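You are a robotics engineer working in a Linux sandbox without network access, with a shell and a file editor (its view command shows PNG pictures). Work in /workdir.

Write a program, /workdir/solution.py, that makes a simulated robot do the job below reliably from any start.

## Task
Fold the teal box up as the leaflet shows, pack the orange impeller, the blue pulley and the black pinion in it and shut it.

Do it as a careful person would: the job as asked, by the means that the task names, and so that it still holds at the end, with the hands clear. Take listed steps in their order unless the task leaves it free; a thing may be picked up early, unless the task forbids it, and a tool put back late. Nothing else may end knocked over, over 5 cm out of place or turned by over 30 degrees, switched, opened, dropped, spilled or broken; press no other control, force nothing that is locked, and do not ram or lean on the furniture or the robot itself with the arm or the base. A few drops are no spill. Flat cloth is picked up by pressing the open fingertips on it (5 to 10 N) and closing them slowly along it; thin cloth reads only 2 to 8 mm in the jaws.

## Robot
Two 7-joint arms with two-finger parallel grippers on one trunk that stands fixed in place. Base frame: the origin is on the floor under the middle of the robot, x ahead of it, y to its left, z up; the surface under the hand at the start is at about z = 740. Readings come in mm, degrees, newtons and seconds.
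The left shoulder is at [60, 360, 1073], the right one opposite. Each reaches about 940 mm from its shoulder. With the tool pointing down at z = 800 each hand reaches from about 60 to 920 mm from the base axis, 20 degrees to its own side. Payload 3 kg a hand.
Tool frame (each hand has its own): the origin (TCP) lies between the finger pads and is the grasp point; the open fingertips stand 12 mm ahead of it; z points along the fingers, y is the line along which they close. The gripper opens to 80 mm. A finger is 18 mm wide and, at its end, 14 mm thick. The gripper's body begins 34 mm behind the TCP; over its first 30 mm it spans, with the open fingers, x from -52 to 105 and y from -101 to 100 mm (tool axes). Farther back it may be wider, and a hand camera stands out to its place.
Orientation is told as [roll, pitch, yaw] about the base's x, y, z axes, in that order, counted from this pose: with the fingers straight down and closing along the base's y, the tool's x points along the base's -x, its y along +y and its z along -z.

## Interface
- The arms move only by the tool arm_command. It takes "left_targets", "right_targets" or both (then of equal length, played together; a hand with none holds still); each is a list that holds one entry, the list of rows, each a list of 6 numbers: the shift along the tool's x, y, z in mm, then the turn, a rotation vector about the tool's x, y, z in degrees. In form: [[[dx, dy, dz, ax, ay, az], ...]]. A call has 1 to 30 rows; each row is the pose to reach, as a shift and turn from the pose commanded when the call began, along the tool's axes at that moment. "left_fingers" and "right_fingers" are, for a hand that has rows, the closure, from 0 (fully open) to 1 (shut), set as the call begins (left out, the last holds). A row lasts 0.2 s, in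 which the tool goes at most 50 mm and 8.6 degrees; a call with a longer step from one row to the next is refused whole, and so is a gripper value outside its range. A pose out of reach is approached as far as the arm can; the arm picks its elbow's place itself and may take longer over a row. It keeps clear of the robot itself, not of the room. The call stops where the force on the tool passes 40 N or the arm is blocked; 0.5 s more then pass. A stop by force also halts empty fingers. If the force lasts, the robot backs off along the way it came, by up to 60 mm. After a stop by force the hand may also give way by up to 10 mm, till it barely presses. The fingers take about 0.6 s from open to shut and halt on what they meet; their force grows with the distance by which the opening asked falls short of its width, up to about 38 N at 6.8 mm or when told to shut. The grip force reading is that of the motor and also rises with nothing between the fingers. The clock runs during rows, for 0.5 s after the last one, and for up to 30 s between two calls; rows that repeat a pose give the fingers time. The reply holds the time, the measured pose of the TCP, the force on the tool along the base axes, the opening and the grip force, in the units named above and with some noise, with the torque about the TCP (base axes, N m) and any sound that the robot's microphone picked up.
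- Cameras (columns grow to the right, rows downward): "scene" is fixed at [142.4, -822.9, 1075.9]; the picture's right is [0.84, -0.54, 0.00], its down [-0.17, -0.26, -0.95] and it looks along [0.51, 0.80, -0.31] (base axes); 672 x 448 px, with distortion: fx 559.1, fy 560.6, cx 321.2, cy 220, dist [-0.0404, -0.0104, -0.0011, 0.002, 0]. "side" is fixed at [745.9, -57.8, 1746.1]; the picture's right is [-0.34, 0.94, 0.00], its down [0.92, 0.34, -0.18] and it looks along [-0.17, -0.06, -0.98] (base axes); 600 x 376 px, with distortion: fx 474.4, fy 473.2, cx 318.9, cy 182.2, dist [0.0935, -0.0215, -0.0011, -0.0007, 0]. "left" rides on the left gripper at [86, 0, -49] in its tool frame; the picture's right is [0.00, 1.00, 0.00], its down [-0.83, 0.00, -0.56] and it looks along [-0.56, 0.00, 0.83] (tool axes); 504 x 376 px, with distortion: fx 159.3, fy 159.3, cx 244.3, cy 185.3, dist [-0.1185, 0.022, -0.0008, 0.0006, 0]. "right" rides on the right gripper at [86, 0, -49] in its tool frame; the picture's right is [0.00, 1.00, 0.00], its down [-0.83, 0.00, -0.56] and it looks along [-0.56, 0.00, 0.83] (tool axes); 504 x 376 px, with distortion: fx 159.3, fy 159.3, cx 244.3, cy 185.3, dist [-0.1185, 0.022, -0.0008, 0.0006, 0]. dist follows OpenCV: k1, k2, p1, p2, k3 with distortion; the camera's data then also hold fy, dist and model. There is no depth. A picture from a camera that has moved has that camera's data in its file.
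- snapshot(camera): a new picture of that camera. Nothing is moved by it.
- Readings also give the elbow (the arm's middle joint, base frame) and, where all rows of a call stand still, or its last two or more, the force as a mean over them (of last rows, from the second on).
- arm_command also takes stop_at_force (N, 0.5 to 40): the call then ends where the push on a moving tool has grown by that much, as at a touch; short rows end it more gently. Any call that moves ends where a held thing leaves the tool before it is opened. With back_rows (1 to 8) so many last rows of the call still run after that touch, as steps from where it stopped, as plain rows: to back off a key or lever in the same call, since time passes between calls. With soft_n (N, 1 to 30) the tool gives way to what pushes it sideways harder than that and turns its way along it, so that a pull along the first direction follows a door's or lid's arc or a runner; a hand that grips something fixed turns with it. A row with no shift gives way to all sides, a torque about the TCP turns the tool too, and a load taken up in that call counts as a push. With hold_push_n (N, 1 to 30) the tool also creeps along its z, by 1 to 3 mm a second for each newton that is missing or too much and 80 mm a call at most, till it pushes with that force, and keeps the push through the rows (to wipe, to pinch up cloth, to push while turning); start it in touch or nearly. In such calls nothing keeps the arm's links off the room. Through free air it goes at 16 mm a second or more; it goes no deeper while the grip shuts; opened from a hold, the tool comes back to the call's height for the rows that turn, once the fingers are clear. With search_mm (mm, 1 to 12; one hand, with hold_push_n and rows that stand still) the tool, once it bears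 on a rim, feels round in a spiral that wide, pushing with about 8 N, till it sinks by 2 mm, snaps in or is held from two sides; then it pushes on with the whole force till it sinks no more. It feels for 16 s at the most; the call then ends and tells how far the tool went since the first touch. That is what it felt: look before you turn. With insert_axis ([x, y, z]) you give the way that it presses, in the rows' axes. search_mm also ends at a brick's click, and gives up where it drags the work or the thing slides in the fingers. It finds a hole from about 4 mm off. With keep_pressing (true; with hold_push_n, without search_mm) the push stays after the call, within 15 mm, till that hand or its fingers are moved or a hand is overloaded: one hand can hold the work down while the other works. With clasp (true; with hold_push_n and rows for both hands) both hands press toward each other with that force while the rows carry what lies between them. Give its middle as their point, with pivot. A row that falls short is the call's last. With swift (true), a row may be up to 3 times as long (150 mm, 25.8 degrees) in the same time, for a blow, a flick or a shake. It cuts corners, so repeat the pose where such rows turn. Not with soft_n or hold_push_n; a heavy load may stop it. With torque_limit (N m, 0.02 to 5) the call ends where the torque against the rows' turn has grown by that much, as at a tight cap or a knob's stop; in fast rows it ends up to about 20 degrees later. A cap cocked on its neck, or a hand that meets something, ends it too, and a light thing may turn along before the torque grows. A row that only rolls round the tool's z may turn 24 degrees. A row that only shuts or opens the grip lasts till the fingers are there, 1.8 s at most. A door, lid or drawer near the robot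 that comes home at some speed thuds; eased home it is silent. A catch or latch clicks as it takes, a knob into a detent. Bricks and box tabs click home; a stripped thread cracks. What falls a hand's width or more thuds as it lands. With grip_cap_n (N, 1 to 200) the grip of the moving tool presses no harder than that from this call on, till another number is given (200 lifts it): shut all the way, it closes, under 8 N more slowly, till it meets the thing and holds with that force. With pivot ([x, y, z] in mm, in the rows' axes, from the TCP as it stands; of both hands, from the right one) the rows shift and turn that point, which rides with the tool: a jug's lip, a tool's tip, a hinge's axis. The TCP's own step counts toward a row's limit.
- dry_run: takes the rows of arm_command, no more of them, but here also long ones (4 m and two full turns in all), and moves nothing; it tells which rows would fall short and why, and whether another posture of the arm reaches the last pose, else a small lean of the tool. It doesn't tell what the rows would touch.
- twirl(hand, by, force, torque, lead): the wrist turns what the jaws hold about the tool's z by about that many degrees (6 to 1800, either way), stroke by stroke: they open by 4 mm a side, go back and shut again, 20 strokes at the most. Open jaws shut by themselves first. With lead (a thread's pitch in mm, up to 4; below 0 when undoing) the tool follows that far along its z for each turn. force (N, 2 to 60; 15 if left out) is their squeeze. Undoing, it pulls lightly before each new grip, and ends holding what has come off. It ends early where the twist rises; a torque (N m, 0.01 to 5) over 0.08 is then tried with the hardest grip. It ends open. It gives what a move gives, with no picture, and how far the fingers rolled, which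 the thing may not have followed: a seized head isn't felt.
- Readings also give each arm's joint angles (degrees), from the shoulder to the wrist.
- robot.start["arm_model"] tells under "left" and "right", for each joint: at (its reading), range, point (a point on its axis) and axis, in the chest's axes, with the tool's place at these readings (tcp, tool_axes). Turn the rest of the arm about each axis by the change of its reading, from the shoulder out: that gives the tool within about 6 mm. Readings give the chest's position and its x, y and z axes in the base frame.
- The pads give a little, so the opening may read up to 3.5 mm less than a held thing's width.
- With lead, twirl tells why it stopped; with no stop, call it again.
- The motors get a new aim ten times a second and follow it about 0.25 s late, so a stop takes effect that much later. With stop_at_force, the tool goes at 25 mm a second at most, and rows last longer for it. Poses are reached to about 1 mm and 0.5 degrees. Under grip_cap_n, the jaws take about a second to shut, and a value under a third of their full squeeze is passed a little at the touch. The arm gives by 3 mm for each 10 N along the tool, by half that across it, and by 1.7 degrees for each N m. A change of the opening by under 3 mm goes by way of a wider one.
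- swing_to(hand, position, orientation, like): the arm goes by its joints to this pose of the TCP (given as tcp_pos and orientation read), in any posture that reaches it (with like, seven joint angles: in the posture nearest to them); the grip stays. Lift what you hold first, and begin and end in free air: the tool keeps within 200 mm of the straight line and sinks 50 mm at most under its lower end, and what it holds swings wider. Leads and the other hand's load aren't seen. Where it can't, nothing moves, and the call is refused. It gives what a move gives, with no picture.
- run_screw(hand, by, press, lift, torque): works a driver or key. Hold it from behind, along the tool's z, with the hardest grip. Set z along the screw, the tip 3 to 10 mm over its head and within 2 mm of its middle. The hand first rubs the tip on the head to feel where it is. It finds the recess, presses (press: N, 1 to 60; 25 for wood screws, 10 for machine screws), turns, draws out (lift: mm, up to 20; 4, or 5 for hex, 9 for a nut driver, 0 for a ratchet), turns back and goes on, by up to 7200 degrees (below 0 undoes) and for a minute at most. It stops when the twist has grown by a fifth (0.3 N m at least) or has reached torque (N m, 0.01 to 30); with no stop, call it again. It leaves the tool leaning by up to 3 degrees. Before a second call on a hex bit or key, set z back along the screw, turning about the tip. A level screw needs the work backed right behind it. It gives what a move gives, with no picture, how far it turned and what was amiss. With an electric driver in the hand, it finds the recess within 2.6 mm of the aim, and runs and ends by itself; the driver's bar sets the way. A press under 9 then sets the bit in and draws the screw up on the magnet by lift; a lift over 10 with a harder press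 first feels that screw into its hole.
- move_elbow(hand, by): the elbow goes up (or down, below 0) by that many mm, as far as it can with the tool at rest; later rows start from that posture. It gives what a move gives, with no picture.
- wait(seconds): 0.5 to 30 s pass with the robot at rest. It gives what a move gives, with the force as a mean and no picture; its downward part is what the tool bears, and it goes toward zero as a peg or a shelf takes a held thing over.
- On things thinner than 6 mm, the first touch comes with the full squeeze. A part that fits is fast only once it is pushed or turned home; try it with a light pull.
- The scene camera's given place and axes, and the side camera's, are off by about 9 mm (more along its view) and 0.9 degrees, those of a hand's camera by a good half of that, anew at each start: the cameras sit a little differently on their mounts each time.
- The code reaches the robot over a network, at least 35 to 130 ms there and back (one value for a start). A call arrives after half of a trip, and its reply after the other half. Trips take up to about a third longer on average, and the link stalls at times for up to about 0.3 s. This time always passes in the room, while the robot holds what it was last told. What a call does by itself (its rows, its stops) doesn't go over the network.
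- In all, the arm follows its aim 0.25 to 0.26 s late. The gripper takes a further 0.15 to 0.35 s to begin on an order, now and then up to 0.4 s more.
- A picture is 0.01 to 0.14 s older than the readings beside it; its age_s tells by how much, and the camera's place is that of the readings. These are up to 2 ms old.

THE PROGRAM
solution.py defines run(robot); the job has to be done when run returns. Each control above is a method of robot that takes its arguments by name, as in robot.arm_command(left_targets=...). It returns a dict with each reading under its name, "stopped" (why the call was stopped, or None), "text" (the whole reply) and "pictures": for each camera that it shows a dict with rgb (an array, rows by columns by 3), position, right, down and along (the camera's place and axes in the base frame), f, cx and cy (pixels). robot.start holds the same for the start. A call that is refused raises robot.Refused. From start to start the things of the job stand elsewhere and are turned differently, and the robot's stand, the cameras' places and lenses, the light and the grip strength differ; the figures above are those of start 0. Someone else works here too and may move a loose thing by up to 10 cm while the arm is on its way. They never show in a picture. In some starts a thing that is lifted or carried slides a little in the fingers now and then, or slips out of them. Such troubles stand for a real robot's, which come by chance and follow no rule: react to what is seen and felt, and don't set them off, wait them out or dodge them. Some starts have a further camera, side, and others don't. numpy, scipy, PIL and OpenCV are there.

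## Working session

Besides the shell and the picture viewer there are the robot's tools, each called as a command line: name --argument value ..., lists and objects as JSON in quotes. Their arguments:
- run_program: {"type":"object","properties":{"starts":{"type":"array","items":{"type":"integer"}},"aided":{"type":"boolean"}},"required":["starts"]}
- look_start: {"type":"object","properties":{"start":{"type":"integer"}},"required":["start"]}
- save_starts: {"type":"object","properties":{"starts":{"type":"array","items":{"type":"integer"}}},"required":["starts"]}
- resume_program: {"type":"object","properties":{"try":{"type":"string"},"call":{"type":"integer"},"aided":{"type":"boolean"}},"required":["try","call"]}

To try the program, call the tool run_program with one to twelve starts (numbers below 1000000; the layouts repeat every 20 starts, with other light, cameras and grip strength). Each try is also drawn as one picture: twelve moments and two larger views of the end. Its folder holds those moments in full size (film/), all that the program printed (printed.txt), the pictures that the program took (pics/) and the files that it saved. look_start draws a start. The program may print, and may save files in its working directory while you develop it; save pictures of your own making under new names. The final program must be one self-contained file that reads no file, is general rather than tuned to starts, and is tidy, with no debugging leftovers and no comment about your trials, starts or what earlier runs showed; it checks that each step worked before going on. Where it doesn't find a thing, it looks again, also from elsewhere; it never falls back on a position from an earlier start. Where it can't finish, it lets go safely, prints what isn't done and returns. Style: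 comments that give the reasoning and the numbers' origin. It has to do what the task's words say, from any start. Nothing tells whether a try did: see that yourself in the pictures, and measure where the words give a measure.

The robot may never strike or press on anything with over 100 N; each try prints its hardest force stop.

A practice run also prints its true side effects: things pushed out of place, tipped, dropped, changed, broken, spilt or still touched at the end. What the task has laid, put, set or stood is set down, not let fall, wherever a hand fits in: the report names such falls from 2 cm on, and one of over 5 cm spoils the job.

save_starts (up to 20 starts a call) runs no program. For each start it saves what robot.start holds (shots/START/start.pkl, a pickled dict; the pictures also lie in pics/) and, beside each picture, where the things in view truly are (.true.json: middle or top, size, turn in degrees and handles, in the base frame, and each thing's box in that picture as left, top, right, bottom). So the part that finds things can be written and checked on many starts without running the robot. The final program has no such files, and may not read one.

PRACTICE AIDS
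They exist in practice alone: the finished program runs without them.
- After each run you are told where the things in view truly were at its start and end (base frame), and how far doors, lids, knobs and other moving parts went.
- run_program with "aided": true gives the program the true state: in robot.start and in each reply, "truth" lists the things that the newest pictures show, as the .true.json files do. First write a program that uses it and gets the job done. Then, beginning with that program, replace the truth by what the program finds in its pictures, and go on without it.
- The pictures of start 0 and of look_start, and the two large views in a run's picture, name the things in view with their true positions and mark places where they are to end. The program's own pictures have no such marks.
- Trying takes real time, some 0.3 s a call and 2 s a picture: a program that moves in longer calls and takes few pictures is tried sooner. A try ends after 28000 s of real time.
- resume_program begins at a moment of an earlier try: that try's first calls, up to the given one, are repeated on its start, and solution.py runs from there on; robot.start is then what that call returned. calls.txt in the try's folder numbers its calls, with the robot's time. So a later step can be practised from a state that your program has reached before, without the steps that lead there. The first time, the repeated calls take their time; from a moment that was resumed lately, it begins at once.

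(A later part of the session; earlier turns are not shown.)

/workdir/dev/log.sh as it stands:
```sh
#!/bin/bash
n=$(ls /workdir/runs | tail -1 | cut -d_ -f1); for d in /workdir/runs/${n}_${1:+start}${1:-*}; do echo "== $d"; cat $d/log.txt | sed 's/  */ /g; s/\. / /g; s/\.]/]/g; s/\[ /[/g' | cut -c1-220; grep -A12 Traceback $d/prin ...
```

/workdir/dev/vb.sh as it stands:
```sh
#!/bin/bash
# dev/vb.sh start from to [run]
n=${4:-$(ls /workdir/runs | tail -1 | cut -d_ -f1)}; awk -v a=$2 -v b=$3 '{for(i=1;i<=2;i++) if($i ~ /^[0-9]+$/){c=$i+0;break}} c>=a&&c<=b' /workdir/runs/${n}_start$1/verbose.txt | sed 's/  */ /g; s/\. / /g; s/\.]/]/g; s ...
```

run_program --starts '[100,101,104,106,109,110,113,115]' --aided true

```text
start 100: the program ran to its end; ended at 641 s after 371 calls; force stops 1, the hardest at 40 N; side effects: none; picture: runs/057_start100/film.png
truly, at the start (base frame, mm): teal box middle [643.0, -149.0, 741.0], turned 155.0 degrees; orange impeller middle [558.0, 134.0, 752.0], turned -69.0 degrees; teal box inside top [643.0, -150.0, 743.0], turned 155.0 degrees; blue pulley middle [665.0, 211.0, 753.0], turned 180.0 degrees; black pinion middle [635.0, 109.0, 753.0], turned -95.0 degrees; teal box right back ear middle [499.0, -205.0, 741.0], turned to 0.0 degrees (shut 90.0, open 0.0); teal box right lid wing middle [462.0, -310.0, 741.0], turned to 0.0 degrees (shut 90.0, open 0.0); teal box back wall middle [596.0, -251.0, 741.0], turned to -0.0 degrees (shut 90.0, open 0.0); teal box lid middle [551.0, -348.0, 741.0], turned to 0.0 degrees (shut 90.0, open 0.0); teal box right side middle [546.0, -104.0, 741.0], turned to -0.0 degrees (shut 90.0, open 0.0); teal box left back ear middle [693.0, -295.0, 741.0], turned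 to 0.0 degrees (shut 90.0, open 0.0); teal box left lid wing middle [638.0, -392.0, 741.0], turned to 0.0 degrees (shut 90.0, open 0.0); teal box lid flap middle [508.0, -441.0, 741.0], turned to 0.0 degrees (shut 90.0, open 0.0); teal box left side middle [740.0, -194.0, 741.0], turned to -0.0 degrees (shut 90.0, open 0.0); teal box right front ear middle [593.0, -2.0, 741.0], turned to -0.0 degrees (shut 90.0, open 0.0); teal box front wall middle [690.0, -47.0, 741.0], turned to -0.0 degrees (shut 90.0, open 0.0)
truly, at the end (base frame, mm): teal box middle [556.0, -58.0, 742.0], turned 177.0 degrees; orange impeller middle [604.0, 252.0, 752.0], turned -69.0 degrees; teal box inside top [556.0, -60.0, 743.0], turned 177.0 degrees; blue pulley middle [665.0, 211.0, 753.0], turned 180.0 degrees; black pinion middle [706.0, 145.0, 753.0], turned -94.0 degrees; teal box lid flap middle [537.0, -380.0, 742.0], turned to 0.0 degrees (shut 90.0, open 0.0); teal box right lid wing middle [446.0, -275.0, 741.0], turned to -1.4 degrees (shut 90.0, open 0.0); teal box lid middle [543.0, -277.0, 741.0], turned to 0.0 degrees (shut 90.0, open 0.0); teal box right back ear middle [499.0, -137.0, 766.0], turned to 93.0 degrees (shut 90.0, open 0.0); teal box left lid wing middle [639.0, -286.0, 742.0], turned to 0.3 degrees (shut 90.0, open 0.0); teal box back wall middle [549.0, -171.0, 741.0], turned to -0.0 degrees (shut 90.0, open 0.0); teal box left back ear middle [604.0, -143.0, 768.0], turned to 94.0 degrees (shut 90.0, open 0.0); teal box right side middle [475.0, -54.0, 767.0], turned to 91.4 degrees (shut 90.0, open 0.0); teal box left side middle [637.0, -63.0, 767.0], turned to 88.9 degrees (shut 90.0, open 0.0); pointed turret middle [565.0, -655.0, 770.0], turned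 -90.0 degrees; teal box right front ear middle [509.0, 28.0, 766.0], turned to 89.6 degrees (shut 90.0, open 0.0)
truly, parts that move: teal box right back ear turns from 90 (shut) to 0 (open) degrees: 0 at the start, -34.5 to 172.1 on the way, 93 at the end; teal box right lid wing turns from 90 (shut) to 0 (open) degrees: 0 at the start, -5.3 to 0.1 on the way, -1.4 at the end; teal box back wall turns from 90 (shut) to 0 (open) degrees: -0 at the start, -0.5 to 0.8 on the way, -0 at the end; teal box lid turns from 90 (shut) to 0 (open) degrees: 0 at the start, -0.1 to 0.1 on the way, 0 at the end; teal box right side turns from 90 (shut) to 0 (open) degrees: -0 at the start, -0 to 148.9 on the way, 91.4 at the end; teal box left back ear turns from 90 (shut) to 0 (open) degrees: 0 at the start, -25.5 to 172.1 on the way, 94 at the end; teal box left lid wing turns from 90 (shut) to 0 (open) degrees: 0 at the start, 0 to 0.4 on the way, 0.3 at the end; teal box lid flap turns from 90 (shut) to 0 (open) degrees: 0 at the start, 0 to 0.1 on the way, 0 at the end
Trying to fold the near side: stopped in row 3 (right hand): the force on the tool passed its limit at 40 N (the readings are from after the stop); the commanded pose is now the measured one
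Trying to fold the front: the inner wall doesn't go down
Trying to fold the near wing: the near wing didn't come up
Trying to fold the near wing: the near wing didn't come up
FAILED fold the near wing

start 101: the program ran to its end; ended at 512 s after 286 calls; force stops 0; side effects: order pulley was dropped, not set down; blue pulley was let fall 13 cm into its place; picture: runs/057_start101/film.png
truly, at the start (base frame, mm): teal box middle [450.0, -61.0, 742.0], turned -168.0 degrees; orange impeller middle [746.0, 129.0, 752.0], turned 30.0 degrees; teal box inside top [451.0, -63.0, 743.0], turned -168.0 degrees; blue pulley middle [499.0, 186.0, 753.0], turned 100.0 degrees; black pinion middle [607.0, 115.0, 753.0], turned -79.0 degrees; box leaflet middle [788.0, -185.0, 873.0], turned -85.0 degrees; teal box left lid wing middle [593.0, -258.0, 741.0], turned to 0.0 degrees (shut 90.0, open 0.0); teal box left back ear middle [579.0, -147.0, 742.0], turned to -0.0 degrees (shut 90.0, open 0.0); teal box inner wall middle [414.0, 105.0, 742.0], turned to 0.0 degrees (shut 90.0, open 0.0); teal box lid middle [497.0, -275.0, 741.0], turned to 0.1 degrees (shut 90.0, open 0.0); teal box back wall middle [474.0, -171.0, 742.0], turned to -0.1 degrees (shut 90.0, open 0.0); teal box left side middle [555.0, -38.0, 742.0], turned to -0.0 degrees (shut 90.0, open 0.0); teal box left front ear middle [531.0, 72.0, 742.0], turned to 0.0 degrees (shut 90.0, open 0.0); teal box wall top middle [420.0, 77.0, 742.0], turned to 0.0 degrees (shut 90.0, open 0.0); teal box front wall middle [426.0, 49.0, 742.0], turned to 0.0 degrees (shut 90.0, open 0.0); teal box lid flap middle [519.0, -375.0, 741.0], turned to -0.0 degrees (shut 90.0, open 0.0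)
truly, at the end (base frame, mm): teal box middle [429.0, -51.0, 741.0], turned -179.0 degrees; orange impeller middle [746.0, 129.0, 752.0], turned 30.0 degrees; teal box inside top [429.0, -53.0, 743.0], turned -179.0 degrees; blue pulley middle [613.0, 181.0, 762.0], turned 38.0 degrees; black pinion middle [638.0, 139.0, 753.0], turned -81.0 degrees; teal box right back ear middle [373.0, -135.0, 772.0], turned to 91.4 degrees (shut 90.0, open 0.0); teal box inner wall middle [427.0, 61.0, 812.0], turned to 3.5 degrees (shut 90.0, open 0.0); teal box right side middle [343.0, -53.0, 767.0], turned to 79.2 degrees (shut 90.0, open 0.0); teal box wall top middle [427.0, 68.0, 784.0], turned to 49.4 degrees (shut 90.0, open 0.0); teal box right front ear middle [369.0, 36.0, 772.0], turned to 80.5 degrees (shut 90.0, open 0.0); teal box front wall middle [427.0, 52.0, 761.0], turned to 50.4 degrees (shut 90.0, open 0.0); teal box back wall middle [432.0, -163.0, 742.0], turned to 0.1 degrees (shut 90.0, open 0.0); teal box left front ear middle [486.0, 39.0, 773.0], turned to 79.4 degrees (shut 90.0, open 0.0); teal box left back ear middle [490.0, -131.0, 773.0], turned to 92.6 degrees (shut 90.0, open 0.0); teal box left side middle [516.0, -49.0, 767.0], turned to 77.4 degrees (shut 90.0, open 0.0); teal box right lid wing middle [337.0, -276.0, 742.0], turned to 0.1 degrees (shut 90.0, open 0.0)
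truly, parts that move: teal box left lid wing turns from 90 (shut) to 0 (open) degrees: 0 at the start, 0 to 0.3 on the way, 0.3 at the end; teal box left back ear turns from 90 (shut) to 0 (open) degrees: -0 at the start, -27.8 to 172.1 on the way, 92.6 at the end; teal box inner wall turns from 90 (shut) to 0 (open) degrees: 0 at the start, 0 to 15 on the way, 3.5 at the end; teal box lid turns from 90 (shut) to 0 (open) degrees: 0.1 at the start, -0.2 to 0.1 on the way, 0 at the end; teal box back wall turns from 90 (shut) to 0 (open) degrees: -0.1 at the start, -0.4 to 0.7 on the way, 0.1 at the end; teal box left side turns from 90 (shut) to 0 (open) degrees: -0 at the start, -0 to 147 on the way, 77.4 at the end; teal box left front ear turns from 90 (shut) to 0 (open) degrees: 0 at the start, -27.8 to 149.8 on the way, 79.4 at the end; teal box wall top turns from 90 (shut) to 0 (open) degrees: 0 at the start, 0 to 87.2 on the way, 49.4 at the end
Trying to fold the front: the inner wall doesn't go down
Trying to fold the front: the inner wall doesn't go down
FAILED fold the front

start 104: the program ran to its end; ended at 113 s after 61 calls; force stops 0; side effects: none; picture: runs/057_start104/film.png
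truly, at the start (base frame, mm): teal box middle [462.0, -231.0, 741.0], turned 164.0 degrees; orange impeller middle [560.0, 32.0, 752.0], turned -116.0 degrees; teal box inside top [462.0, -233.0, 743.0], turned 164.0 degrees; blue pulley middle [421.0, 93.0, 753.0], turned -171.0 degrees; black pinion middle [497.0, 112.0, 753.0], turned -96.0 degrees; teal box left back ear middle [535.0, -368.0, 741.0], turned to 0.0 degrees (shut 90.0, open 0.0); teal box left lid wing middle [495.0, -471.0, 741.0], turned to 0.0 degrees (shut 90.0, open 0.0); teal box back wall middle [432.0, -339.0, 741.0], turned to -0.0 degrees (shut 90.0, open 0.0); teal box left side middle [565.0, -260.0, 741.0], turned to -0.0 degrees (shut 90.0, open 0.0); teal box lid middle [402.0, -442.0, 741.0], turned to -0.0 degrees (shut 90.0, open 0.0); teal box right back ear middle [329.0, -309.0, 741.0], turned to 0.0 degrees (shut 90.0, open 0.0); teal box lid flap middle [375.0, -540.0, 741.0], turned to 0.0 degrees (shut 90.0, open 0.0); teal box right lid wing middle [308.0, -419.0, 741.0], turned to 0.0 degrees (shut 90.0, open 0.0); teal box left front ear middle [596.0, -152.0, 741.0], turned to -0.0 degrees (shut 90.0, open 0.0); teal box right side middle [359.0, -202.0, 741.0], turned to -0.0 degrees (shut 90.0, open 0.0); box leaflet middle [860.0, -130.0, 873.0], turned -105.0 degrees
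truly, at the end (base frame, mm): teal box middle [462.0, -231.0, 741.0], turned 164.0 degrees; orange impeller middle [726.0, 53.0, 752.0], turned -135.0 degrees; teal box inside top [462.0, -233.0, 743.0], turned 164.0 degrees; blue pulley middle [689.0, 129.0, 753.0], turned -171.0 degrees; black pinion middle [613.0, 149.0, 753.0], turned -96.0 degrees; teal box back wall middle [432.0, -339.0, 741.0], turned to -0.0 degrees (shut 90.0, open 0.0); teal box right back ear middle [329.0, -309.0, 741.0], turned to 0.0 degrees (shut 90.0, open 0.0); teal box right front ear middle [390.0, -94.0, 741.0], turned to -0.0 degrees (shut 90.0, open 0.0); teal box right side middle [359.0, -202.0, 741.0], turned to -0.0 degrees (shut 90.0, open 0.0); teal box left back ear middle [535.0, -368.0, 741.0], turned to 0.0 degrees (shut 90.0, open 0.0); teal box left side middle [565.0, -260.0, 741.0], turned to -0.0 degrees (shut 90.0, open 0.0); teal box lid middle [402.0, -442.0, 741.0], turned to -0.0 degrees (shut 90.0, open 0.0); teal box right lid wing middle [308.0, -419.0, 741.0], turned to 0.0 degrees (shut 90.0, open 0.0); teal box front wall middle [493.0, -123.0, 741.0], turned to -0.0 degrees (shut 90.0, open 0.0); teal box wall top middle [501.0, -95.0, 741.0], turned to -0.0 degrees (shut 90.0, open 0.0); teal box left lid wing middle [495.0, -471.0, 741.0], turned to 0.0 degrees (shut 90.0, open 0.0)
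truly, parts that move: teal box left back ear turns from 90 (shut) to 0 (open) degrees: 0 at the start, 0 to 0 on the way, 0 at the end; teal box left lid wing turns from 90 (shut) to 0 (open) degrees: 0 at the start, 0 to 0 on the way, 0 at the end; teal box back wall turns from 90 (shut) to 0 (open) degrees: -0 at the start, -0 to -0 on the way, -0 at the end; teal box left side turns from 90 (shut) to 0 (open) degrees: -0 at the start, -0 to -0 on the way, -0 at the end; teal box lid turns from 90 (shut) to 0 (open) degrees: -0 at the start, -0 to -0 on the way, -0 at the end; teal box right back ear turns from 90 (shut) to 0 (open) degrees: 0 at the start, 0 to 0 on the way, 0 at the end; teal box lid flap turns from 90 (shut) to 0 (open) degrees: 0 at the start, 0 to 0 on the way, 0 at the end; teal box right lid wing turns from 90 (shut) to 0 (open) degrees: 0 at the start, 0 to 0 on the way, 0 at the end
Trying to fold the near side: a pose is out of reach
Trying to fold the near side: a pose is out of reach
FAILED fold the near side

start 106: the program ran to its end; ended at 389 s after 242 calls; force stops 1, the hardest at 40 N; side effects: none; picture: runs/057_start106/film.png
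truly, at the start (base frame, mm): teal box middle [634.0, -141.0, 741.0], turned 146.0 degrees; orange impeller middle [729.0, 137.0, 752.0], turned 121.0 degrees; teal box inside top [634.0, -143.0, 743.0], turned 146.0 degrees; blue pulley middle [420.0, 29.0, 753.0], turned -98.0 degrees; black pinion middle [489.0, 184.0, 753.0], turned -101.0 degrees; teal box right back ear middle [483.0, -175.0, 741.0], turned to 0.0 degrees (shut 90.0, open 0.0); teal box right lid wing middle [430.0, -272.0, 741.0], turned to 0.0 degrees (shut 90.0, open 0.0); teal box back wall middle [572.0, -235.0, 741.0], turned to -0.0 degrees (shut 90.0, open 0.0); teal box right front ear middle [608.0, 12.0, 741.0], turned to -0.0 degrees (shut 90.0, open 0.0); teal box lid middle [512.0, -323.0, 741.0], turned to 0.0 degrees (shut 90.0, open 0.0); teal box right side middle [545.0, -82.0, 741.0], turned to -0.0 degrees (shut 90.0, open 0.0); teal box lid flap middle [455.0, -408.0, 741.0], turned to 0.0 degrees (shut 90.0, open 0.0); teal box left lid wing middle [591.0, -380.0, 741.0], turned to 0.0 degrees (shut 90.0, open 0.0); teal box left back ear middle [661.0, -294.0, 741.0], turned to 0.0 degrees (shut 90.0, open 0.0); teal box inner wall middle [729.0, -1.0, 741.0], turned to -0.0 degrees (shut 90.0, open 0.0); teal box wall top middle [713.0, -24.0, 741.0], turned to -0.0 degrees (shut 90.0, open 0.0)
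truly, at the end (base frame, mm): teal box middle [522.0, -71.0, 742.0], turned 179.0 degrees; orange impeller middle [729.0, 137.0, 752.0], turned 121.0 degrees; teal box inside top [522.0, -73.0, 743.0], turned 179.0 degrees; blue pulley middle [603.0, 172.0, 753.0], turned -143.0 degrees; black pinion middle [488.0, 193.0, 753.0], turned -97.0 degrees; teal box right back ear middle [462.0, -152.0, 772.0], turned to 93.7 degrees (shut 90.0, open 0.0); teal box inner wall middle [524.0, 99.0, 742.0], turned to -0.0 degrees (shut 90.0, open 0.0); teal box right side middle [435.0, -70.0, 767.0], turned to 78.8 degrees (shut 90.0, open 0.0); teal box wall top middle [524.0, 70.0, 742.0], turned to 0.2 degrees (shut 90.0, open 0.0); teal box back wall middle [520.0, -183.0, 742.0], turned to -0.1 degrees (shut 90.0, open 0.0); teal box front wall middle [523.0, 41.0, 742.0], turned to -0.0 degrees (shut 90.0, open 0.0); teal box left back ear middle [580.0, -154.0, 773.0], turned to 92.6 degrees (shut 90.0, open 0.0); teal box right front ear middle [465.0, 18.0, 772.0], turned to 79.9 degrees (shut 90.0, open 0.0); teal box left front ear middle [582.0, 16.0, 773.0], turned to 80.4 degrees (shut 90.0, open 0.0); teal box right lid wing middle [422.0, -292.0, 742.0], turned to 0.1 degrees (shut 90.0, open 0.0); teal box lid middle [519.0, -290.0, 741.0], turned to 0.1 degrees (shut 90.0, open 0.0)
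truly, parts that move: teal box right back ear turns from 90 (shut) to 0 (open) degrees: 0 at the start, -35.5 to 172 on the way, 93.7 at the end; teal box right lid wing turns from 90 (shut) to 0 (open) degrees: 0 at the start, 0 to 0.1 on the way, 0.1 at the end; teal box back wall turns from 90 (shut) to 0 (open) degrees: -0 at the start, -0.3 to 0.1 on the way, -0.1 at the end; teal box right front ear turns from 90 (shut) to 0 (open) degrees: -0 at the start, -35.5 to 150.2 on the way, 79.9 at the end; teal box lid turns from 90 (shut) to 0 (open) degrees: 0 at the start, -0.1 to 0.2 on the way, 0.1 at the end; teal box right side turns from 90 (shut) to 0 (open) degrees: -0 at the start, -0 to 149.2 on the way, 78.8 at the end; teal box lid flap turns from 90 (shut) to 0 (open) degrees: 0 at the start, 0 to 0.1 on the way, 0.1 at the end; teal box left lid wing turns from 90 (shut) to 0 (open) degrees: 0 at the start, 0 to 0.3 on the way, 0.3 at the end
Trying to fold the front: something is in the left hand's way
Trying to fold the front: stopped in row 14 (left hand): the force on the tool passed its limit at 40 N (the readings are from after the stop); the commanded pose is now the measured one
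FAILED fold the front

start 109: the program ran to its end; ended at 512 s after 290 calls; force stops 0; side effects: none; picture: runs/057_start109/film.png
truly, at the start (base frame, mm): teal box middle [648.0, -223.0, 742.0], turned -176.0 degrees; orange impeller middle [558.0, 130.0, 752.0], turned -9.0 degrees; teal box inside top [648.0, -225.0, 743.0], turned -176.0 degrees; blue pulley middle [799.0, 151.0, 753.0], turned 85.0 degrees; black pinion middle [624.0, 35.0, 753.0], turned -134.0 degrees; teal box right side middle [541.0, -230.0, 742.0], turned to -0.0 degrees (shut 90.0, open 0.0); teal box right back ear middle [548.0, -342.0, 742.0], turned to -0.0 degrees (shut 90.0, open 0.0); teal box right front ear middle [533.0, -118.0, 742.0], turned to 0.0 degrees (shut 90.0, open 0.0); teal box back wall middle [655.0, -335.0, 742.0], turned to -0.1 degrees (shut 90.0, open 0.0); teal box front wall middle [640.0, -111.0, 742.0], turned to 0.0 degrees (shut 90.0, open 0.0); teal box right lid wing middle [566.0, -452.0, 741.0], turned to 0.0 degrees (shut 90.0, open 0.0); teal box wall top middle [638.0, -82.0, 742.0], turned to 0.0 degrees (shut 90.0, open 0.0); teal box lid middle [662.0, -442.0, 741.0], turned to 0.1 degrees (shut 90.0, open 0.0); teal box inner wall middle [636.0, -54.0, 742.0], turned to 0.0 degrees (shut 90.0, open 0.0); teal box left side middle [755.0, -216.0, 742.0], turned to -0.0 degrees (shut 90.0, open 0.0); teal box left back ear middle [762.0, -328.0, 742.0], turned to -0.0 degrees (shut 90.0, open 0.0)
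truly, at the end (base frame, mm): teal box middle [518.0, -56.0, 741.0], turned 178.0 degrees; orange impeller middle [648.0, 160.0, 752.0], turned -9.0 degrees; teal box inside top [518.0, -57.0, 743.0], turned 178.0 degrees; blue pulley middle [799.0, 151.0, 753.0], turned 85.0 degrees; black pinion middle [714.0, 128.0, 753.0], turned -135.0 degrees; teal box right back ear middle [457.0, -135.0, 772.0], turned to 91.8 degrees (shut 90.0, open 0.0); teal box inner wall middle [523.0, 56.0, 812.0], turned to 3.7 degrees (shut 90.0, open 0.0); teal box right side middle [432.0, -52.0, 767.0], turned to 79.0 degrees (shut 90.0, open 0.0); teal box wall top middle [523.0, 63.0, 784.0], turned to 49.6 degrees (shut 90.0, open 0.0); teal box right front ear middle [464.0, 35.0, 772.0], turned to 79.8 degrees (shut 90.0, open 0.0); teal box front wall middle [522.0, 47.0, 761.0], turned to 50.5 degrees (shut 90.0, open 0.0); teal box left front ear middle [581.0, 30.0, 773.0], turned to 80.6 degrees (shut 90.0, open 0.0); teal box back wall middle [514.0, -168.0, 742.0], turned to 0.1 degrees (shut 90.0, open 0.0); teal box left back ear middle [574.0, -139.0, 773.0], turned to 93.5 degrees (shut 90.0, open 0.0); teal box left side middle [605.0, -59.0, 767.0], turned to 77.5 degrees (shut 90.0, open 0.0); teal box right lid wing middle [413.0, -274.0, 742.0], turned to 0.0 degrees (shut 90.0, open 0.0)
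truly, parts that move: teal box right side turns from 90 (shut) to 0 (open) degrees: -0 at the start, -0 to 150.2 on the way, 79 at the end; teal box right back ear turns from 90 (shut) to 0 (open) degrees: -0 at the start, -39 to 172 on the way, 91.8 at the end; teal box right front ear turns from 90 (shut) to 0 (open) degrees: 0 at the start, -39.1 to 150.2 on the way, 79.8 at the end; teal box back wall turns from 90 (shut) to 0 (open) degrees: -0.1 at the start, -0.5 to 0.9 on the way, 0.1 at the end; teal box front wall turns from 90 (shut) to 0 (open) degrees: 0 at the start, -0.1 to 90.6 on the way, 50.5 at the end; teal box right lid wing turns from 90 (shut) to 0 (open) degrees: 0 at the start, 0 to 0 on the way, 0 at the end; teal box wall top turns from 90 (shut) to 0 (open) degrees: 0 at the start, 0 to 87.9 on the way, 49.6 at the end; teal box lid turns from 90 (shut) to 0 (open) degrees: 0.1 at the start, -0.1 to 0.1 on the way, -0.1 at the end
Trying to fold the front: the inner wall doesn't go down
Trying to fold the front: the inner wall doesn't go down
FAILED fold the front

start 110: the program ran to its end; ended at 749 s after 459 calls; force stops 0; side effects: order pulley was dropped, not set down; blue pulley was let fall 9 cm into its place; picture: runs/057_start110/film.png
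truly, at the start (base frame, mm): teal box middle [590.0, -52.0, 741.0], turned -172.0 degrees; orange impeller middle [569.0, 101.0, 755.0], turned -179.0 degrees; teal box inside top [590.0, -54.0, 743.0], turned -172.0 degrees; blue pulley middle [584.0, 201.0, 753.0], turned 113.0 degrees; black pinion middle [769.0, 100.0, 753.0], turned -104.0 degrees; box leaflet middle [837.0, -190.0, 873.0], turned -88.0 degrees; teal box lid middle [619.0, -269.0, 741.0], turned to 0.0 degrees (shut 90.0, open 0.0); teal box back wall middle [605.0, -163.0, 741.0], turned to -0.0 degrees (shut 90.0, open 0.0); teal box left lid wing middle [715.0, -260.0, 741.0], turned to 0.0 degrees (shut 90.0, open 0.0); teal box right lid wing middle [523.0, -285.0, 741.0], turned to 0.0 degrees (shut 90.0, open 0.0); teal box left back ear middle [711.0, -149.0, 741.0], turned to 0.0 degrees (shut 90.0, open 0.0); teal box right back ear middle [499.0, -177.0, 741.0], turned to 0.0 degrees (shut 90.0, open 0.0); teal box lid flap middle [632.0, -371.0, 741.0], turned to 0.0 degrees (shut 90.0, open 0.0); teal box inner wall middle [568.0, 116.0, 741.0], turned to 0.0 degrees (shut 90.0, open 0.0); teal box wall top middle [572.0, 88.0, 741.0], turned to 0.0 degrees (shut 90.0, open 0.0); teal box right front ear middle [469.0, 46.0, 741.0], turned to -0.0 degrees (shut 90.0, open 0.0)
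truly, at the end (base frame, mm): teal box middle [485.0, -58.0, 741.0], turned -179.0 degrees; orange impeller middle [520.0, -72.0, 755.0], turned -177.0 degrees; teal box inside top [485.0, -59.0, 743.0], turned -179.0 degrees; blue pulley middle [531.0, -2.0, 756.0], turned 90.0 degrees; black pinion middle [452.0, -74.0, 756.0], turned -104.0 degrees; teal box left front ear middle [536.0, 27.0, 767.0], turned to 89.6 degrees (shut 90.0, open 0.0); teal box wall top middle [484.0, 26.0, 793.0], turned to 87.6 degrees (shut 90.0, open 0.0); teal box left side middle [567.0, -56.0, 767.0], turned to 89.1 degrees (shut 90.0, open 0.0); teal box inner wall middle [484.0, 22.0, 768.0], turned to 91.6 degrees (shut 90.0, open 0.0); teal box front wall middle [484.0, 29.0, 767.0], turned to 89.4 degrees (shut 90.0, open 0.0); teal box lid flap middle [490.0, -347.0, 823.0], turned to 80.0 degrees (shut 90.0, open 0.0); teal box right front ear middle [431.0, 25.0, 767.0], turned to 89.6 degrees (shut 90.0, open 0.0); teal box lid middle [488.0, -271.0, 780.0], turned to -0.9 degrees (shut 90.0, open 0.0); teal box right lid wing middle [412.0, -270.0, 800.0], turned to 91.6 degrees (shut 90.0, open 0.0); teal box left back ear middle [540.0, -139.0, 767.0], turned to 92.6 degrees (shut 90.0, open 0.0); teal box left lid wing middle [579.0, -269.0, 794.0], turned to 44.8 degrees (shut 90.0, open 0.0)
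truly, parts that move: teal box lid turns from 90 (shut) to 0 (open) degrees: 0 at the start, -1.5 to 1.6 on the way, -0.9 at the end; teal box back wall turns from 90 (shut) to 0 (open) degrees: -0 at the start, -0.9 to 19.3 on the way, 17.3 at the end; teal box left lid wing turns from 90 (shut) to 0 (open) degrees: 0 at the start, 0 to 89.1 on the way, 44.8 at the end; teal box right lid wing turns from 90 (shut) to 0 (open) degrees: 0 at the start, 0 to 172 on the way, 91.6 at the end; teal box left back ear turns from 90 (shut) to 0 (open) degrees: 0 at the start, -26.9 to 172.1 on the way, 92.6 at the end; teal box right back ear turns from 90 (shut) to 0 (open) degrees: 0 at the start, -37.6 to 172.1 on the way, 93.6 at the end; teal box lid flap turns from 90 (shut) to 0 (open) degrees: 0 at the start, 0 to 151.5 on the way, 80 at the end; teal box inner wall turns from 90 (shut) to 0 (open) degrees: 0 at the start, 0 to 109.5 on the way, 91.6 at the end
Trying to fold the far side: the finger has missed the far side's edge
Trying to pack the pulley: the pulley isn't in the box
Trying to pack the pulley: something is in the left hand's way
FAILED pack the pulley

start 113: the program ran to its end; ended at 489 s after 274 calls; force stops 0; side effects: none; picture: runs/057_start113/film.png
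truly, at the start (base frame, mm): teal box middle [513.0, -187.0, 741.0], turned 158.0 degrees; orange impeller middle [743.0, 111.0, 752.0], turned 117.0 degrees; teal box inside top [512.0, -188.0, 743.0], turned 158.0 degrees; blue pulley middle [637.0, 161.0, 753.0], turned -136.0 degrees; black pinion middle [570.0, 73.0, 753.0], turned 179.0 degrees; teal box left back ear middle [571.0, -330.0, 741.0], turned to 0.0 degrees (shut 90.0, open 0.0); teal box back wall middle [471.0, -291.0, 741.0], turned to -0.0 degrees (shut 90.0, open 0.0); teal box left side middle [612.0, -226.0, 741.0], turned to -0.0 degrees (shut 90.0, open 0.0); teal box left lid wing middle [521.0, -429.0, 741.0], turned to 0.0 degrees (shut 90.0, open 0.0); teal box lid middle [432.0, -391.0, 741.0], turned to 0.0 degrees (shut 90.0, open 0.0); teal box right back ear middle [372.0, -251.0, 741.0], turned to 0.0 degrees (shut 90.0, open 0.0); teal box right lid wing middle [341.0, -358.0, 741.0], turned to 0.0 degrees (shut 90.0, open 0.0); teal box right side middle [413.0, -147.0, 741.0], turned to -0.0 degrees (shut 90.0, open 0.0); teal box left front ear middle [654.0, -122.0, 741.0], turned to -0.0 degrees (shut 90.0, open 0.0); teal box lid flap middle [394.0, -486.0, 741.0], turned to 0.0 degrees (shut 90.0, open 0.0); teal box front wall middle [554.0, -82.0, 741.0], turned to -0.0 degrees (shut 90.0, open 0.0)
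truly, at the end (base frame, mm): teal box middle [486.0, -53.0, 741.0], turned 180.0 degrees; orange impeller middle [743.0, 111.0, 752.0], turned 117.0 degrees; teal box inside top [486.0, -55.0, 743.0], turned 180.0 degrees; blue pulley middle [637.0, 161.0, 753.0], turned -136.0 degrees; black pinion middle [787.0, 163.0, 753.0], turned 179.0 degrees; teal box right back ear middle [427.0, -136.0, 772.0], turned to 92.0 degrees (shut 90.0, open 0.0); teal box inner wall middle [486.0, 59.0, 812.0], turned to 1.1 degrees (shut 90.0, open 0.0); teal box right side middle [399.0, -53.0, 767.0], turned to 79.3 degrees (shut 90.0, open 0.0); teal box wall top middle [486.0, 65.0, 784.0], turned to 50.9 degrees (shut 90.0, open 0.0); teal box right front ear middle [428.0, 35.0, 772.0], turned to 80.1 degrees (shut 90.0, open 0.0); teal box front wall middle [486.0, 50.0, 761.0], turned to 50.0 degrees (shut 90.0, open 0.0); teal box back wall middle [485.0, -166.0, 742.0], turned to 0.1 degrees (shut 90.0, open 0.0); teal box left front ear middle [545.0, 35.0, 773.0], turned to 79.9 degrees (shut 90.0, open 0.0); teal box left back ear middle [545.0, -136.0, 773.0], turned to 91.0 degrees (shut 90.0, open 0.0); teal box left side middle [573.0, -54.0, 767.0], turned to 77.0 degrees (shut 90.0, open 0.0); teal box right lid wing middle [388.0, -276.0, 742.0], turned to 0.2 degrees (shut 90.0, open 0.0)
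truly, parts that move: teal box left back ear turns from 90 (shut) to 0 (open) degrees: 0 at the start, -25.1 to 172.1 on the way, 91 at the end; teal box back wall turns from 90 (shut) to 0 (open) degrees: -0 at the start, -0.4 to 0.7 on the way, 0.1 at the end; teal box left side turns from 90 (shut) to 0 (open) degrees: -0 at the start, -0 to 146 on the way, 77 at the end; teal box left lid wing turns from 90 (shut) to 0 (open) degrees: 0 at the start, 0 to 0.3 on the way, 0.3 at the end; teal box lid turns from 90 (shut) to 0 (open) degrees: 0 at the start, -0.1 to 0.1 on the way, 0.1 at the end; teal box right back ear turns from 90 (shut) to 0 (open) degrees: 0 at the start, -38 to 172 on the way, 92 at the end; teal box right lid wing turns from 90 (shut) to 0 (open) degrees: 0 at the start, 0 to 0.3 on the way, 0.2 at the end; teal box right side turns from 90 (shut) to 0 (open) degrees: -0 at the start, -0 to 149.9 on the way, 79.3 at the end
Trying to fold the front: the inner wall doesn't go down
Trying to fold the front: the inner wall doesn't go down
FAILED fold the front

start 115: the program ran to its end; ended at 541 s after 298 calls; force stops 0; side effects: none; picture: runs/057_start115/film.png
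truly, at the start (base frame, mm): teal box middle [534.0, -124.0, 742.0], turned 174.0 degrees; orange impeller middle [432.0, 88.0, 752.0], turned -19.0 degrees; teal box inside top [534.0, -126.0, 743.0], turned 174.0 degrees; blue pulley middle [701.0, 48.0, 753.0], turned 83.0 degrees; black pinion middle [683.0, -52.0, 755.0], turned 173.0 degrees; teal box back wall middle [522.0, -236.0, 742.0], turned to -0.0 degrees (shut 90.0, open 0.0); teal box left back ear middle [629.0, -247.0, 742.0], turned to 0.0 degrees (shut 90.0, open 0.0); teal box left side middle [641.0, -135.0, 741.0], turned to -0.0 degrees (shut 90.0, open 0.0); teal box lid middle [512.0, -343.0, 742.0], turned to 0.0 degrees (shut 90.0, open 0.0); teal box left lid wing middle [608.0, -356.0, 742.0], turned to -0.0 degrees (shut 90.0, open 0.0); teal box right back ear middle [416.0, -225.0, 742.0], turned to 0.0 degrees (shut 90.0, open 0.0); box leaflet middle [809.0, -329.0, 873.0], turned -99.0 degrees; teal box right side middle [427.0, -114.0, 742.0], turned to 0.0 degrees (shut 90.0, open 0.0); teal box right lid wing middle [415.0, -336.0, 741.0], turned to 0.0 degrees (shut 90.0, open 0.0); teal box front wall middle [545.0, -13.0, 742.0], turned to 0.0 degrees (shut 90.0, open 0.0); teal box left front ear middle [652.0, -23.0, 741.0], turned to 0.0 degrees (shut 90.0, open 0.0)
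truly, at the end (base frame, mm): teal box middle [484.0, -74.0, 741.0], turned 180.0 degrees; orange impeller middle [655.0, 108.0, 752.0], turned -19.0 degrees; teal box inside top [484.0, -75.0, 743.0], turned 180.0 degrees; blue pulley middle [718.0, 69.0, 753.0], turned 81.0 degrees; black pinion middle [774.0, 113.0, 753.0], turned 173.0 degrees; teal box right back ear middle [426.0, -156.0, 772.0], turned to 91.2 degrees (shut 90.0, open 0.0); teal box inner wall middle [485.0, 39.0, 812.0], turned to 1.1 degrees (shut 90.0, open 0.0); teal box right side middle [398.0, -73.0, 767.0], turned to 79.4 degrees (shut 90.0, open 0.0); teal box wall top middle [485.0, 45.0, 784.0], turned to 51.0 degrees (shut 90.0, open 0.0); teal box right front ear middle [427.0, 15.0, 772.0], turned to 80.3 degrees (shut 90.0, open 0.0); teal box front wall middle [485.0, 29.0, 761.0], turned to 50.5 degrees (shut 90.0, open 0.0); teal box back wall middle [484.0, -186.0, 742.0], turned to 0.1 degrees (shut 90.0, open 0.0); teal box left front ear middle [544.0, 15.0, 773.0], turned to 78.7 degrees (shut 90.0, open 0.0); teal box left back ear middle [543.0, -155.0, 773.0], turned to 93.3 degrees (shut 90.0, open 0.0); teal box left side middle [572.0, -74.0, 767.0], turned to 77.5 degrees (shut 90.0, open 0.0); teal box right lid wing middle [386.0, -296.0, 742.0], turned to 0.1 degrees (shut 90.0, open 0.0)
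truly, parts that move: teal box back wall turns from 90 (shut) to 0 (open) degrees: -0 at the start, -0.5 to 0.5 on the way, 0.1 at the end; teal box left back ear turns from 90 (shut) to 0 (open) degrees: 0 at the start, -26.2 to 172 on the way, 93.3 at the end; teal box left side turns from 90 (shut) to 0 (open) degrees: -0 at the start, -0 to 146.3 on the way, 77.5 at the end; teal box lid turns from 90 (shut) to 0 (open) degrees: 0 at the start, -0.1 to 0.2 on the way, -0.1 at the end; teal box left lid wing turns from 90 (shut) to 0 (open) degrees: -0 at the start, -0 to 0.3 on the way, 0.3 at the end; teal box right back ear turns from 90 (shut) to 0 (open) degrees: 0 at the start, -41.4 to 172 on the way, 91.2 at the end; teal box right side turns from 90 (shut) to 0 (open) degrees: 0 at the start, 0 to 150.8 on the way, 79.4 at the end; teal box right lid wing turns from 90 (shut) to 0 (open) degrees: 0 at the start, 0 to 0.1 on the way, 0.1 at the end
Trying to fold the front: the inner wall doesn't go down
Trying to fold the front: the inner wall doesn't go down
FAILED fold the front
```

```bash
cd /workdir; for s in 100 101 104 106; do bash dev/log.sh $s | grep -v -E '^ look [0-9]+ [-0-9,]+ mv[0-3] err -?[0-2],-?[0-3],-?[01] n [0-9]+ \| $'; done
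```

```text
== /workdir/runs/057_start100
#0 find the blank and the parts call 0 t=0
#1 fold the near side call 9 t=12
 aside impeller [559 134 740]
 to [600 252 740]
 aside pinion [637 109 740]
 to [708 144 740]
 room 9 45 0
 STOP 51 stopped in row 3 (right hand): the force on the tool passed its limit at 40 N (the readings are from after the
!! [51] Trying to fold the near side: stopped in row 3 (right hand): the force on the tool passed its limit at 40 N (the readings are from after the stop); the commanded pose is now the measured one
 look 58 653,-155,152 mv11 err -0,2,0 n 345 fw~0 wt~0 iw~0 bw~-1 lid~0 flap~1 ns~0 nw~2 nfe~1 nbe~0 fs~1 fw~2 ffe~-0 fbe~-0 | 
 room 1 45 0
 look 80 658,-157,151 mv5 err -1,1,-0 n 92 ns~16 | 
 look 90 658,-157,151 mv0 err 0,1,-0 n 350 ns~79 nfe~-16 nbe~-16 | 
#2 fold the far side call 90 t=156
 look 127 551,-53,179 mv2 err 0,2,0 n 111 fs~18 | 
 look 137 551,-53,179 mv1 err -0,2,0 n 336 fs~75 ffe~-11 fbe~-10 | 
#3 fold the near back ear call 137 t=235
 look 161 551,-53,179 mv1 err -0,2,-0 n 262 nbe~93 ns~79 | 
#4 fold the far back ear call 161 t=272
 look 186 551,-54,179 mv1 err -0,1,0 n 258 fbe~93 fs~75 | 
#5 fold the near front ear call 186 t=310
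 look 210 551,-54,179 mv1 err -0,1,-0 n 266 nfe~79 ns~79 | 
#6 fold the far front ear call 210 t=348
 look 234 549,-53,179 mv1 err 0,2,-0 n 272 ffe~79 fs~76 | 
#7 fold the front call 234 t=386
 look 257 549,-57,177 mv3 err -1,0,-1 n 172 fw~65 wt~21 iw~9 | 
!! [270] Trying to fold the front: the inner wall doesn't go down
 look 277 549,-54,178 mv3 err -0,1,-1 n 247 fw~51 wt~35 iw~18 bw~1 lid~-1 flap~5 ns~80 nw~0 nfe~75 nbe~93 fs~74 fw~2 ffe~79 fbe~93 | 
 look 298 546,-56,178 mv1 err -1,-0,-0 n 155 fw~66 wt~23 iw~8 | 
 heard 305 click, click
 look 315 548,-55,178 mv2 err -0,1,-0 n 245 fw~91 | 
#8 fold the near wing call 315 t=555
 look 338 555,-57,177 mv6 err 1,-1,-0 n 130 nw~-2 | 
!! [338] Trying to fold the near wing: the near wing didn't come up
 look 345 552,-56,177 mv4 err -0,1,0 n 318 fw~91 wt~80 iw~99 bw~1 lid~-2 flap~8 ns~91 nw~-1 nfe~86 nbe~92 fs~88 fw~2 ffe~88 fbe~93 | 
 look 367 558,-61,176 mv8 err 1,-3,-1 n 113 nw~-2 | 
!! [367] Trying to fold the near wing: the near wing didn't come up
end 371 640.7
== /workdir/runs/057_start101
#0 find the blank and the parts call 0 t=0
#1 fold the near side call 9 t=13
 aside pinion [608 116 740]
 to [636 140 740]
 room 10 0 15
 look 43 457,-61,191 mv7 err -0,-0,-0 n 91 ns~21 | 
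 look 53 455,-61,191 mv2 err -1,0,-0 n 387 ns~77 nfe~-22 nbe~-20 | 
#2 fold the far side call 53 t=90
 look 91 432,-51,182 mv2 err 0,0,1 n 89 fs~16 | 
 look 101 431,-51,181 mv1 err -1,-0,0 n 322 fs~76 ffe~-12 fbe~-11 | 
#3 fold the near back ear call 101 t=174
 look 124 432,-51,181 mv1 err -1,0,0 n 261 nbe~93 ns~78 | 
#4 fold the far back ear call 124 t=208
 look 149 431,-51,181 mv2 err -1,1,0 n 269 fbe~93 fs~75 | 
#5 fold the near front ear call 149 t=250
 look 172 429,-50,181 mv1 err -1,1,0 n 266 nfe~79 ns~78 | 
#6 fold the far front ear call 172 t=283
 look 195 428,-51,181 mv1 err -1,0,0 n 277 ffe~79 fs~76 | 
#7 fold the front call 195 t=316
 look 217 428,-53,181 mv2 err -1,-1,0 n 191 fw~69 wt~17 iw~9 | 
!! [230] Trying to fold the front: the inner wall doesn't go down
 look 237 429,-51,182 mv2 err -1,0,-0 n 286 fw~50 wt~32 iw~21 bw~1 lid~-1 flap~2 ns~77 nw~3 nfe~73 nbe~93 fs~76 fw~0 ffe~79 fbe~93 | 
 aside pulley [499 186 740]
 to [532 188 740]
 look 269 428,-52,181 mv0 err -1,-0,-0 n 146 fw~65 wt~38 iw~9 | 
!! [282] Trying to fold the front: the inner wall doesn't go down
end 286 512.3
== /workdir/runs/057_start104
#0 find the blank and the parts call 0 t=0
#1 fold the near side call 9 t=12
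 aside pinion [499 107 740]
 to [616 148 740]
 aside pulley [421 94 740]
 to [692 132 740]
 aside impeller [558 33 740]
 to [720 52 740]
 room -19 0 15
 :: 49 left hand out of reach, approached as far as the arm can: row 7 (row 7: the arm would meet the other arm; short by 17.0 mm and 2.0 degrees)
!! [49] Trying to fold the near side: a pose is out of reach
 :: 51 left hand out of reach, approached as far as the arm can: row 2 (row 2: the arm would meet the other arm; short by 24.0 mm and 0.0 degrees)
 look 54 462,-230,164 mv1 err -0,1,-0 n 333 fw~1 wt~-3 iw~-4 bw~2 lid~-2 flap~-0 ns~2 nw~1 nfe~-3 nbe~-1 fs~0 fw~-1 ffe~-2 fbe~-1 | 
 room -19 0 15
 :: 59 left hand out of reach, approached as far as the arm can: row 7 (row 7: the arm would meet the other arm; short by 7.0 mm and 1.0 degrees)
!! [59] Trying to fold the near side: a pose is out of reach
 :: 61 left hand out of reach, approached as far as the arm can: row 2 (row 2: the arm would meet the other arm; short by 29.0 mm and 0.0 degrees)
end 61 113.2
== /workdir/runs/057_start106
#0 find the blank and the parts call 0 t=0
#1 fold the near side call 9 t=12
 aside pulley [418 27 740]
 to [608 172 740]
 room -3 45 0
 look 44 641,-144,145 mv6 err 1,1,-0 n 87 ns~13 | 
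 look 54 641,-143,144 mv1 err 1,2,0 n 371 ns~81 nfe~-18 nbe~-19 | 
#2 fold the far side call 54 t=93
 look 92 519,-73,178 mv3 err 1,1,-0 n 113 fs~24 | 
 look 102 519,-73,178 mv1 err 0,1,0 n 351 fs~75 ffe~-13 fbe~-12 | 
#3 fold the near back ear call 102 t=171
 look 127 520,-72,178 mv0 err 1,1,-0 n 303 nbe~93 ns~78 | 
#4 fold the far back ear call 127 t=212
 look 151 521,-72,179 mv1 err 1,1,1 n 313 fbe~93 fs~76 | 
#5 fold the near front ear call 151 t=247
 look 175 522,-72,179 mv1 err 0,1,-0 n 320 nfe~79 ns~78 | 
#6 fold the far front ear call 175 t=286
 look 199 521,-72,179 mv1 err 1,1,0 n 322 ffe~79 fs~77 | 
#7 fold the front call 199 t=322
!! [216] Trying to fold the front: something is in the left hand's way
 look 223 521,-71,179 mv1 err 1,1,0 n 328 fw~0 wt~-1 iw~0 bw~1 lid~-1 flap~-0 ns~79 nw~-0 nfe~82 nbe~93 fs~77 fw~1 ffe~82 fbe~93 | 
 STOP 238 stopped in row 14 (left hand): the force on the tool passed its limit at 40 N (the readings are from after the
!! [238] Trying to fold the front: stopped in row 14 (left hand): the force on the tool passed its limit at 40 N (the readings are from after the stop); the commanded pose is now the measured one
end 242 388.8
```

```bash
cd /workdir; bash dev/vb.sh 109 222 256; echo; bash dev/vb.sh 2 228 253 056
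```

```text
 look 223 517,-54,177 mv1 err -1,1,-1 n 144 | 
 224 r 4 [81.2 60 55.5] F [0 0 0] g 2.7 ns=83
 225 l 1 [9.5 -236.4 89.8] F [1 0 1] g 36.6 
 226 l 16 S [9.8 -236.5 14.3] F [0 0 1] g 36.6 
 227 l 9 HKI [9.7 -222.5 14.1] F [0 -4 -1] g 35.6 
 228 r 9 [80.8 62.1 37.8] F [2 6 1] g 2.8 fw=4 wt=2 iw=2 ns=89
 229 r 9 HKI [80.7 61.9 37.4] F [3 6 12] g 2.6 
 230 l 11 [10.5 -116.6 104.2] F [-1 -1 2] g 36.6 fw=78 wt=22 iw=8 nfe=89 fs=76 ffe=86
 look 232 518,-57,177 mv2 err -0,-1,-1 n 138 fw~77 wt~20 iw~9 | 
 233 l 11 [9.8 -72.7 68.9] F [0 -3 2] g 36.1 fw=91 wt=76 iw=12 nfe=91 fs=86 ffe=104
 234 l 30 [10.7 -71.8 78.7] F [0 -1 2] g 36.4 wt=69 iw=7 ffe=95
 235 l 16 [11.1 -72.1 78.7] F [-1 -1 2] g 36.4 
 236 l 12 S [10.8 -71.6 65.3] F [-1 0 3] g 36.8 touch fw=89 wt=85 iw=10 fs=89 ffe=91
 237 l 2 [10.5 -75.9 77.2] F [1 -1 1] g 36.6 fw=86 wt=75 iw=8 nfe=89 fs=87 ffe=89
 238 l 30 [10.1 -75.4 73.2] F [0 0 1] g 36.6 fw=83 wt=80
 239 l 18 [11.1 -75.8 78.4] F [1 -1 0] g 36.6 wt=76
 240 l 12 S [9.4 -74.1 66.8] F [1 1 2] g 36.5 touch wt=87 iw=11
 241 l 2 [11 -75.4 76.6] F [0 -1 2] g 36.7 fw=82 wt=79 iw=8
 242 l 30 [10.9 -75.7 72.8] F [0 -1 2] g 36.7 wt=83
 243 l 18 [10.3 -75.9 76.7] F [1 0 2] g 36.7 wt=80
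 244 l 12 S [10 -74.4 66.8] F [1 0 4] g 36.7 touch wt=88 iw=12 fs=88
 245 l 2 [10.4 -75.8 78 ] F [1 -1 2] g 36.5 wt=79 iw=8 fs=86
!! [245] Trying to fold the front: the inner wall doesn't go down
 246 l 6 G [10.5 -75.9 77.5] F [0 0 1] g 56.7 fw=86 wt=76 ffe=95
 247 l 3 [10.7 -76.5 137.4] F [0 0 0] g 56.6 fw=51 wt=49 iw=3 nfe=86 fs=78 ffe=81
 248 r 6 G [81.8 58.4 32.1] F [-1 0 1] g 21.4 ns=79 nfe=80
 249 r 3 [82.9 77.3 89.1] F [0 0 0] g 21.4 
 250 l 12 [9.4 -198.5 169.3] F [0 0 0] g 56.6 
 look 252 519,-54,178 mv2 err -0,1,-0 n 252 fw~61 wt~23 iw~13 bw~2 lid~-1 flap~-9 ns~79 nw~1 nfe~77 nbe~92 fs~75 fw~-2 ffe~79 fbe~93 | 
 253 l 2 [8.2 -200.3 169.3] F [0 0 0] g 56.6 
 look 255 519,-55,178 mv0 err -0,0,-0 n 255 | 
 256 r 8 [88.8 64.6 88.1] F [0 0 0] g 49.6 

 228 r 4 [83.4 62.6 54.9] F [0 1 -1] g 2.7 ns=83
 229 l 1 [9.1 -236.6 90.1] F [0 0 0] g 36.9 
 230 l 16 S [9.1 -236.3 15.6] F [0 0 0] g 36.9 
 231 l 9 HKI [8.4 -221.8 15.2] F [-1 -3 0] g 35.8 
 232 r 9 [83.2 63.8 37.1] F [2 6 1] g 2.5 fw=4 wt=2 iw=2 ns=88
 233 r 9 HKI [83.2 63.8 36.8] F [1 7 13] g 2.5 
 234 l 11 [10.1 -116.9 105.1] F [-2 -3 2] g 36.4 fw=76 wt=24 iw=10 nfe=88 ffe=85
 look 236 498,-51,181 mv2 err 1,1,-0 n 229 fw~77 wt~4 iw~8 | 
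 237 l 11 [9.9 -74 70.1] F [0 -5 4] g 35.9 fw=91 wt=72 iw=14 nfe=90 fs=85 ffe=106
 238 l 30 [10.8 -73.5 79.4] F [1 -2 0] g 36.6 wt=67 iw=7 ffe=96
 239 l 16 [10.8 -73.4 79.6] F [1 -2 1] g 36.5 
 240 l 12 S [11 -71.9 34.2] F [1 1 3] g 37.1 wt=94 iw=48 fs=90 ffe=92
 241 l 8 [10.2 -75.2 21.9] F [-1 -2 6] g 25.1 fw=89 iw=67 ffe=90
 242 l 9 [10.6 -82.7 22.7] F [0 -4 8] g 9.1 wt=72 iw=108
 243 l 6 G [10.6 -82.7 22.5] F [0 -4 7] g 9.5 wt=74 iw=106
 heard 244 click, click
 244 l 6 S [10 -82.7 20.6] F [7 -9 26] g 9.7 wt=81 iw=99
 245 l 6 G [10.4 -83.1 21 ] F [-1 0 1] g 24.3 iw=98
 246 l 6 [10.6 -82.9 21 ] F [1 0 1] g 30.4 
 247 l 3 [10 -81 69.9] F [-1 0 0] g 30.4 
 248 l 13 [-1.7 -201 169.8] F [1 0 0] g 30.4 
 249 r 6 [83.3 60.4 32.4] F [0 0 0] g 39.6 
 250 r 3 [82.6 61.2 92.9] F [0 0 0] g 39.6 
 251 r 8 [2 258.8 170.6] F [1 0 0] g 39.6 
 look 253 498,-49,181 mv2 err 1,2,-0 n 288 fw~94 | 
#8 fold the near wing call 253 t=409
```

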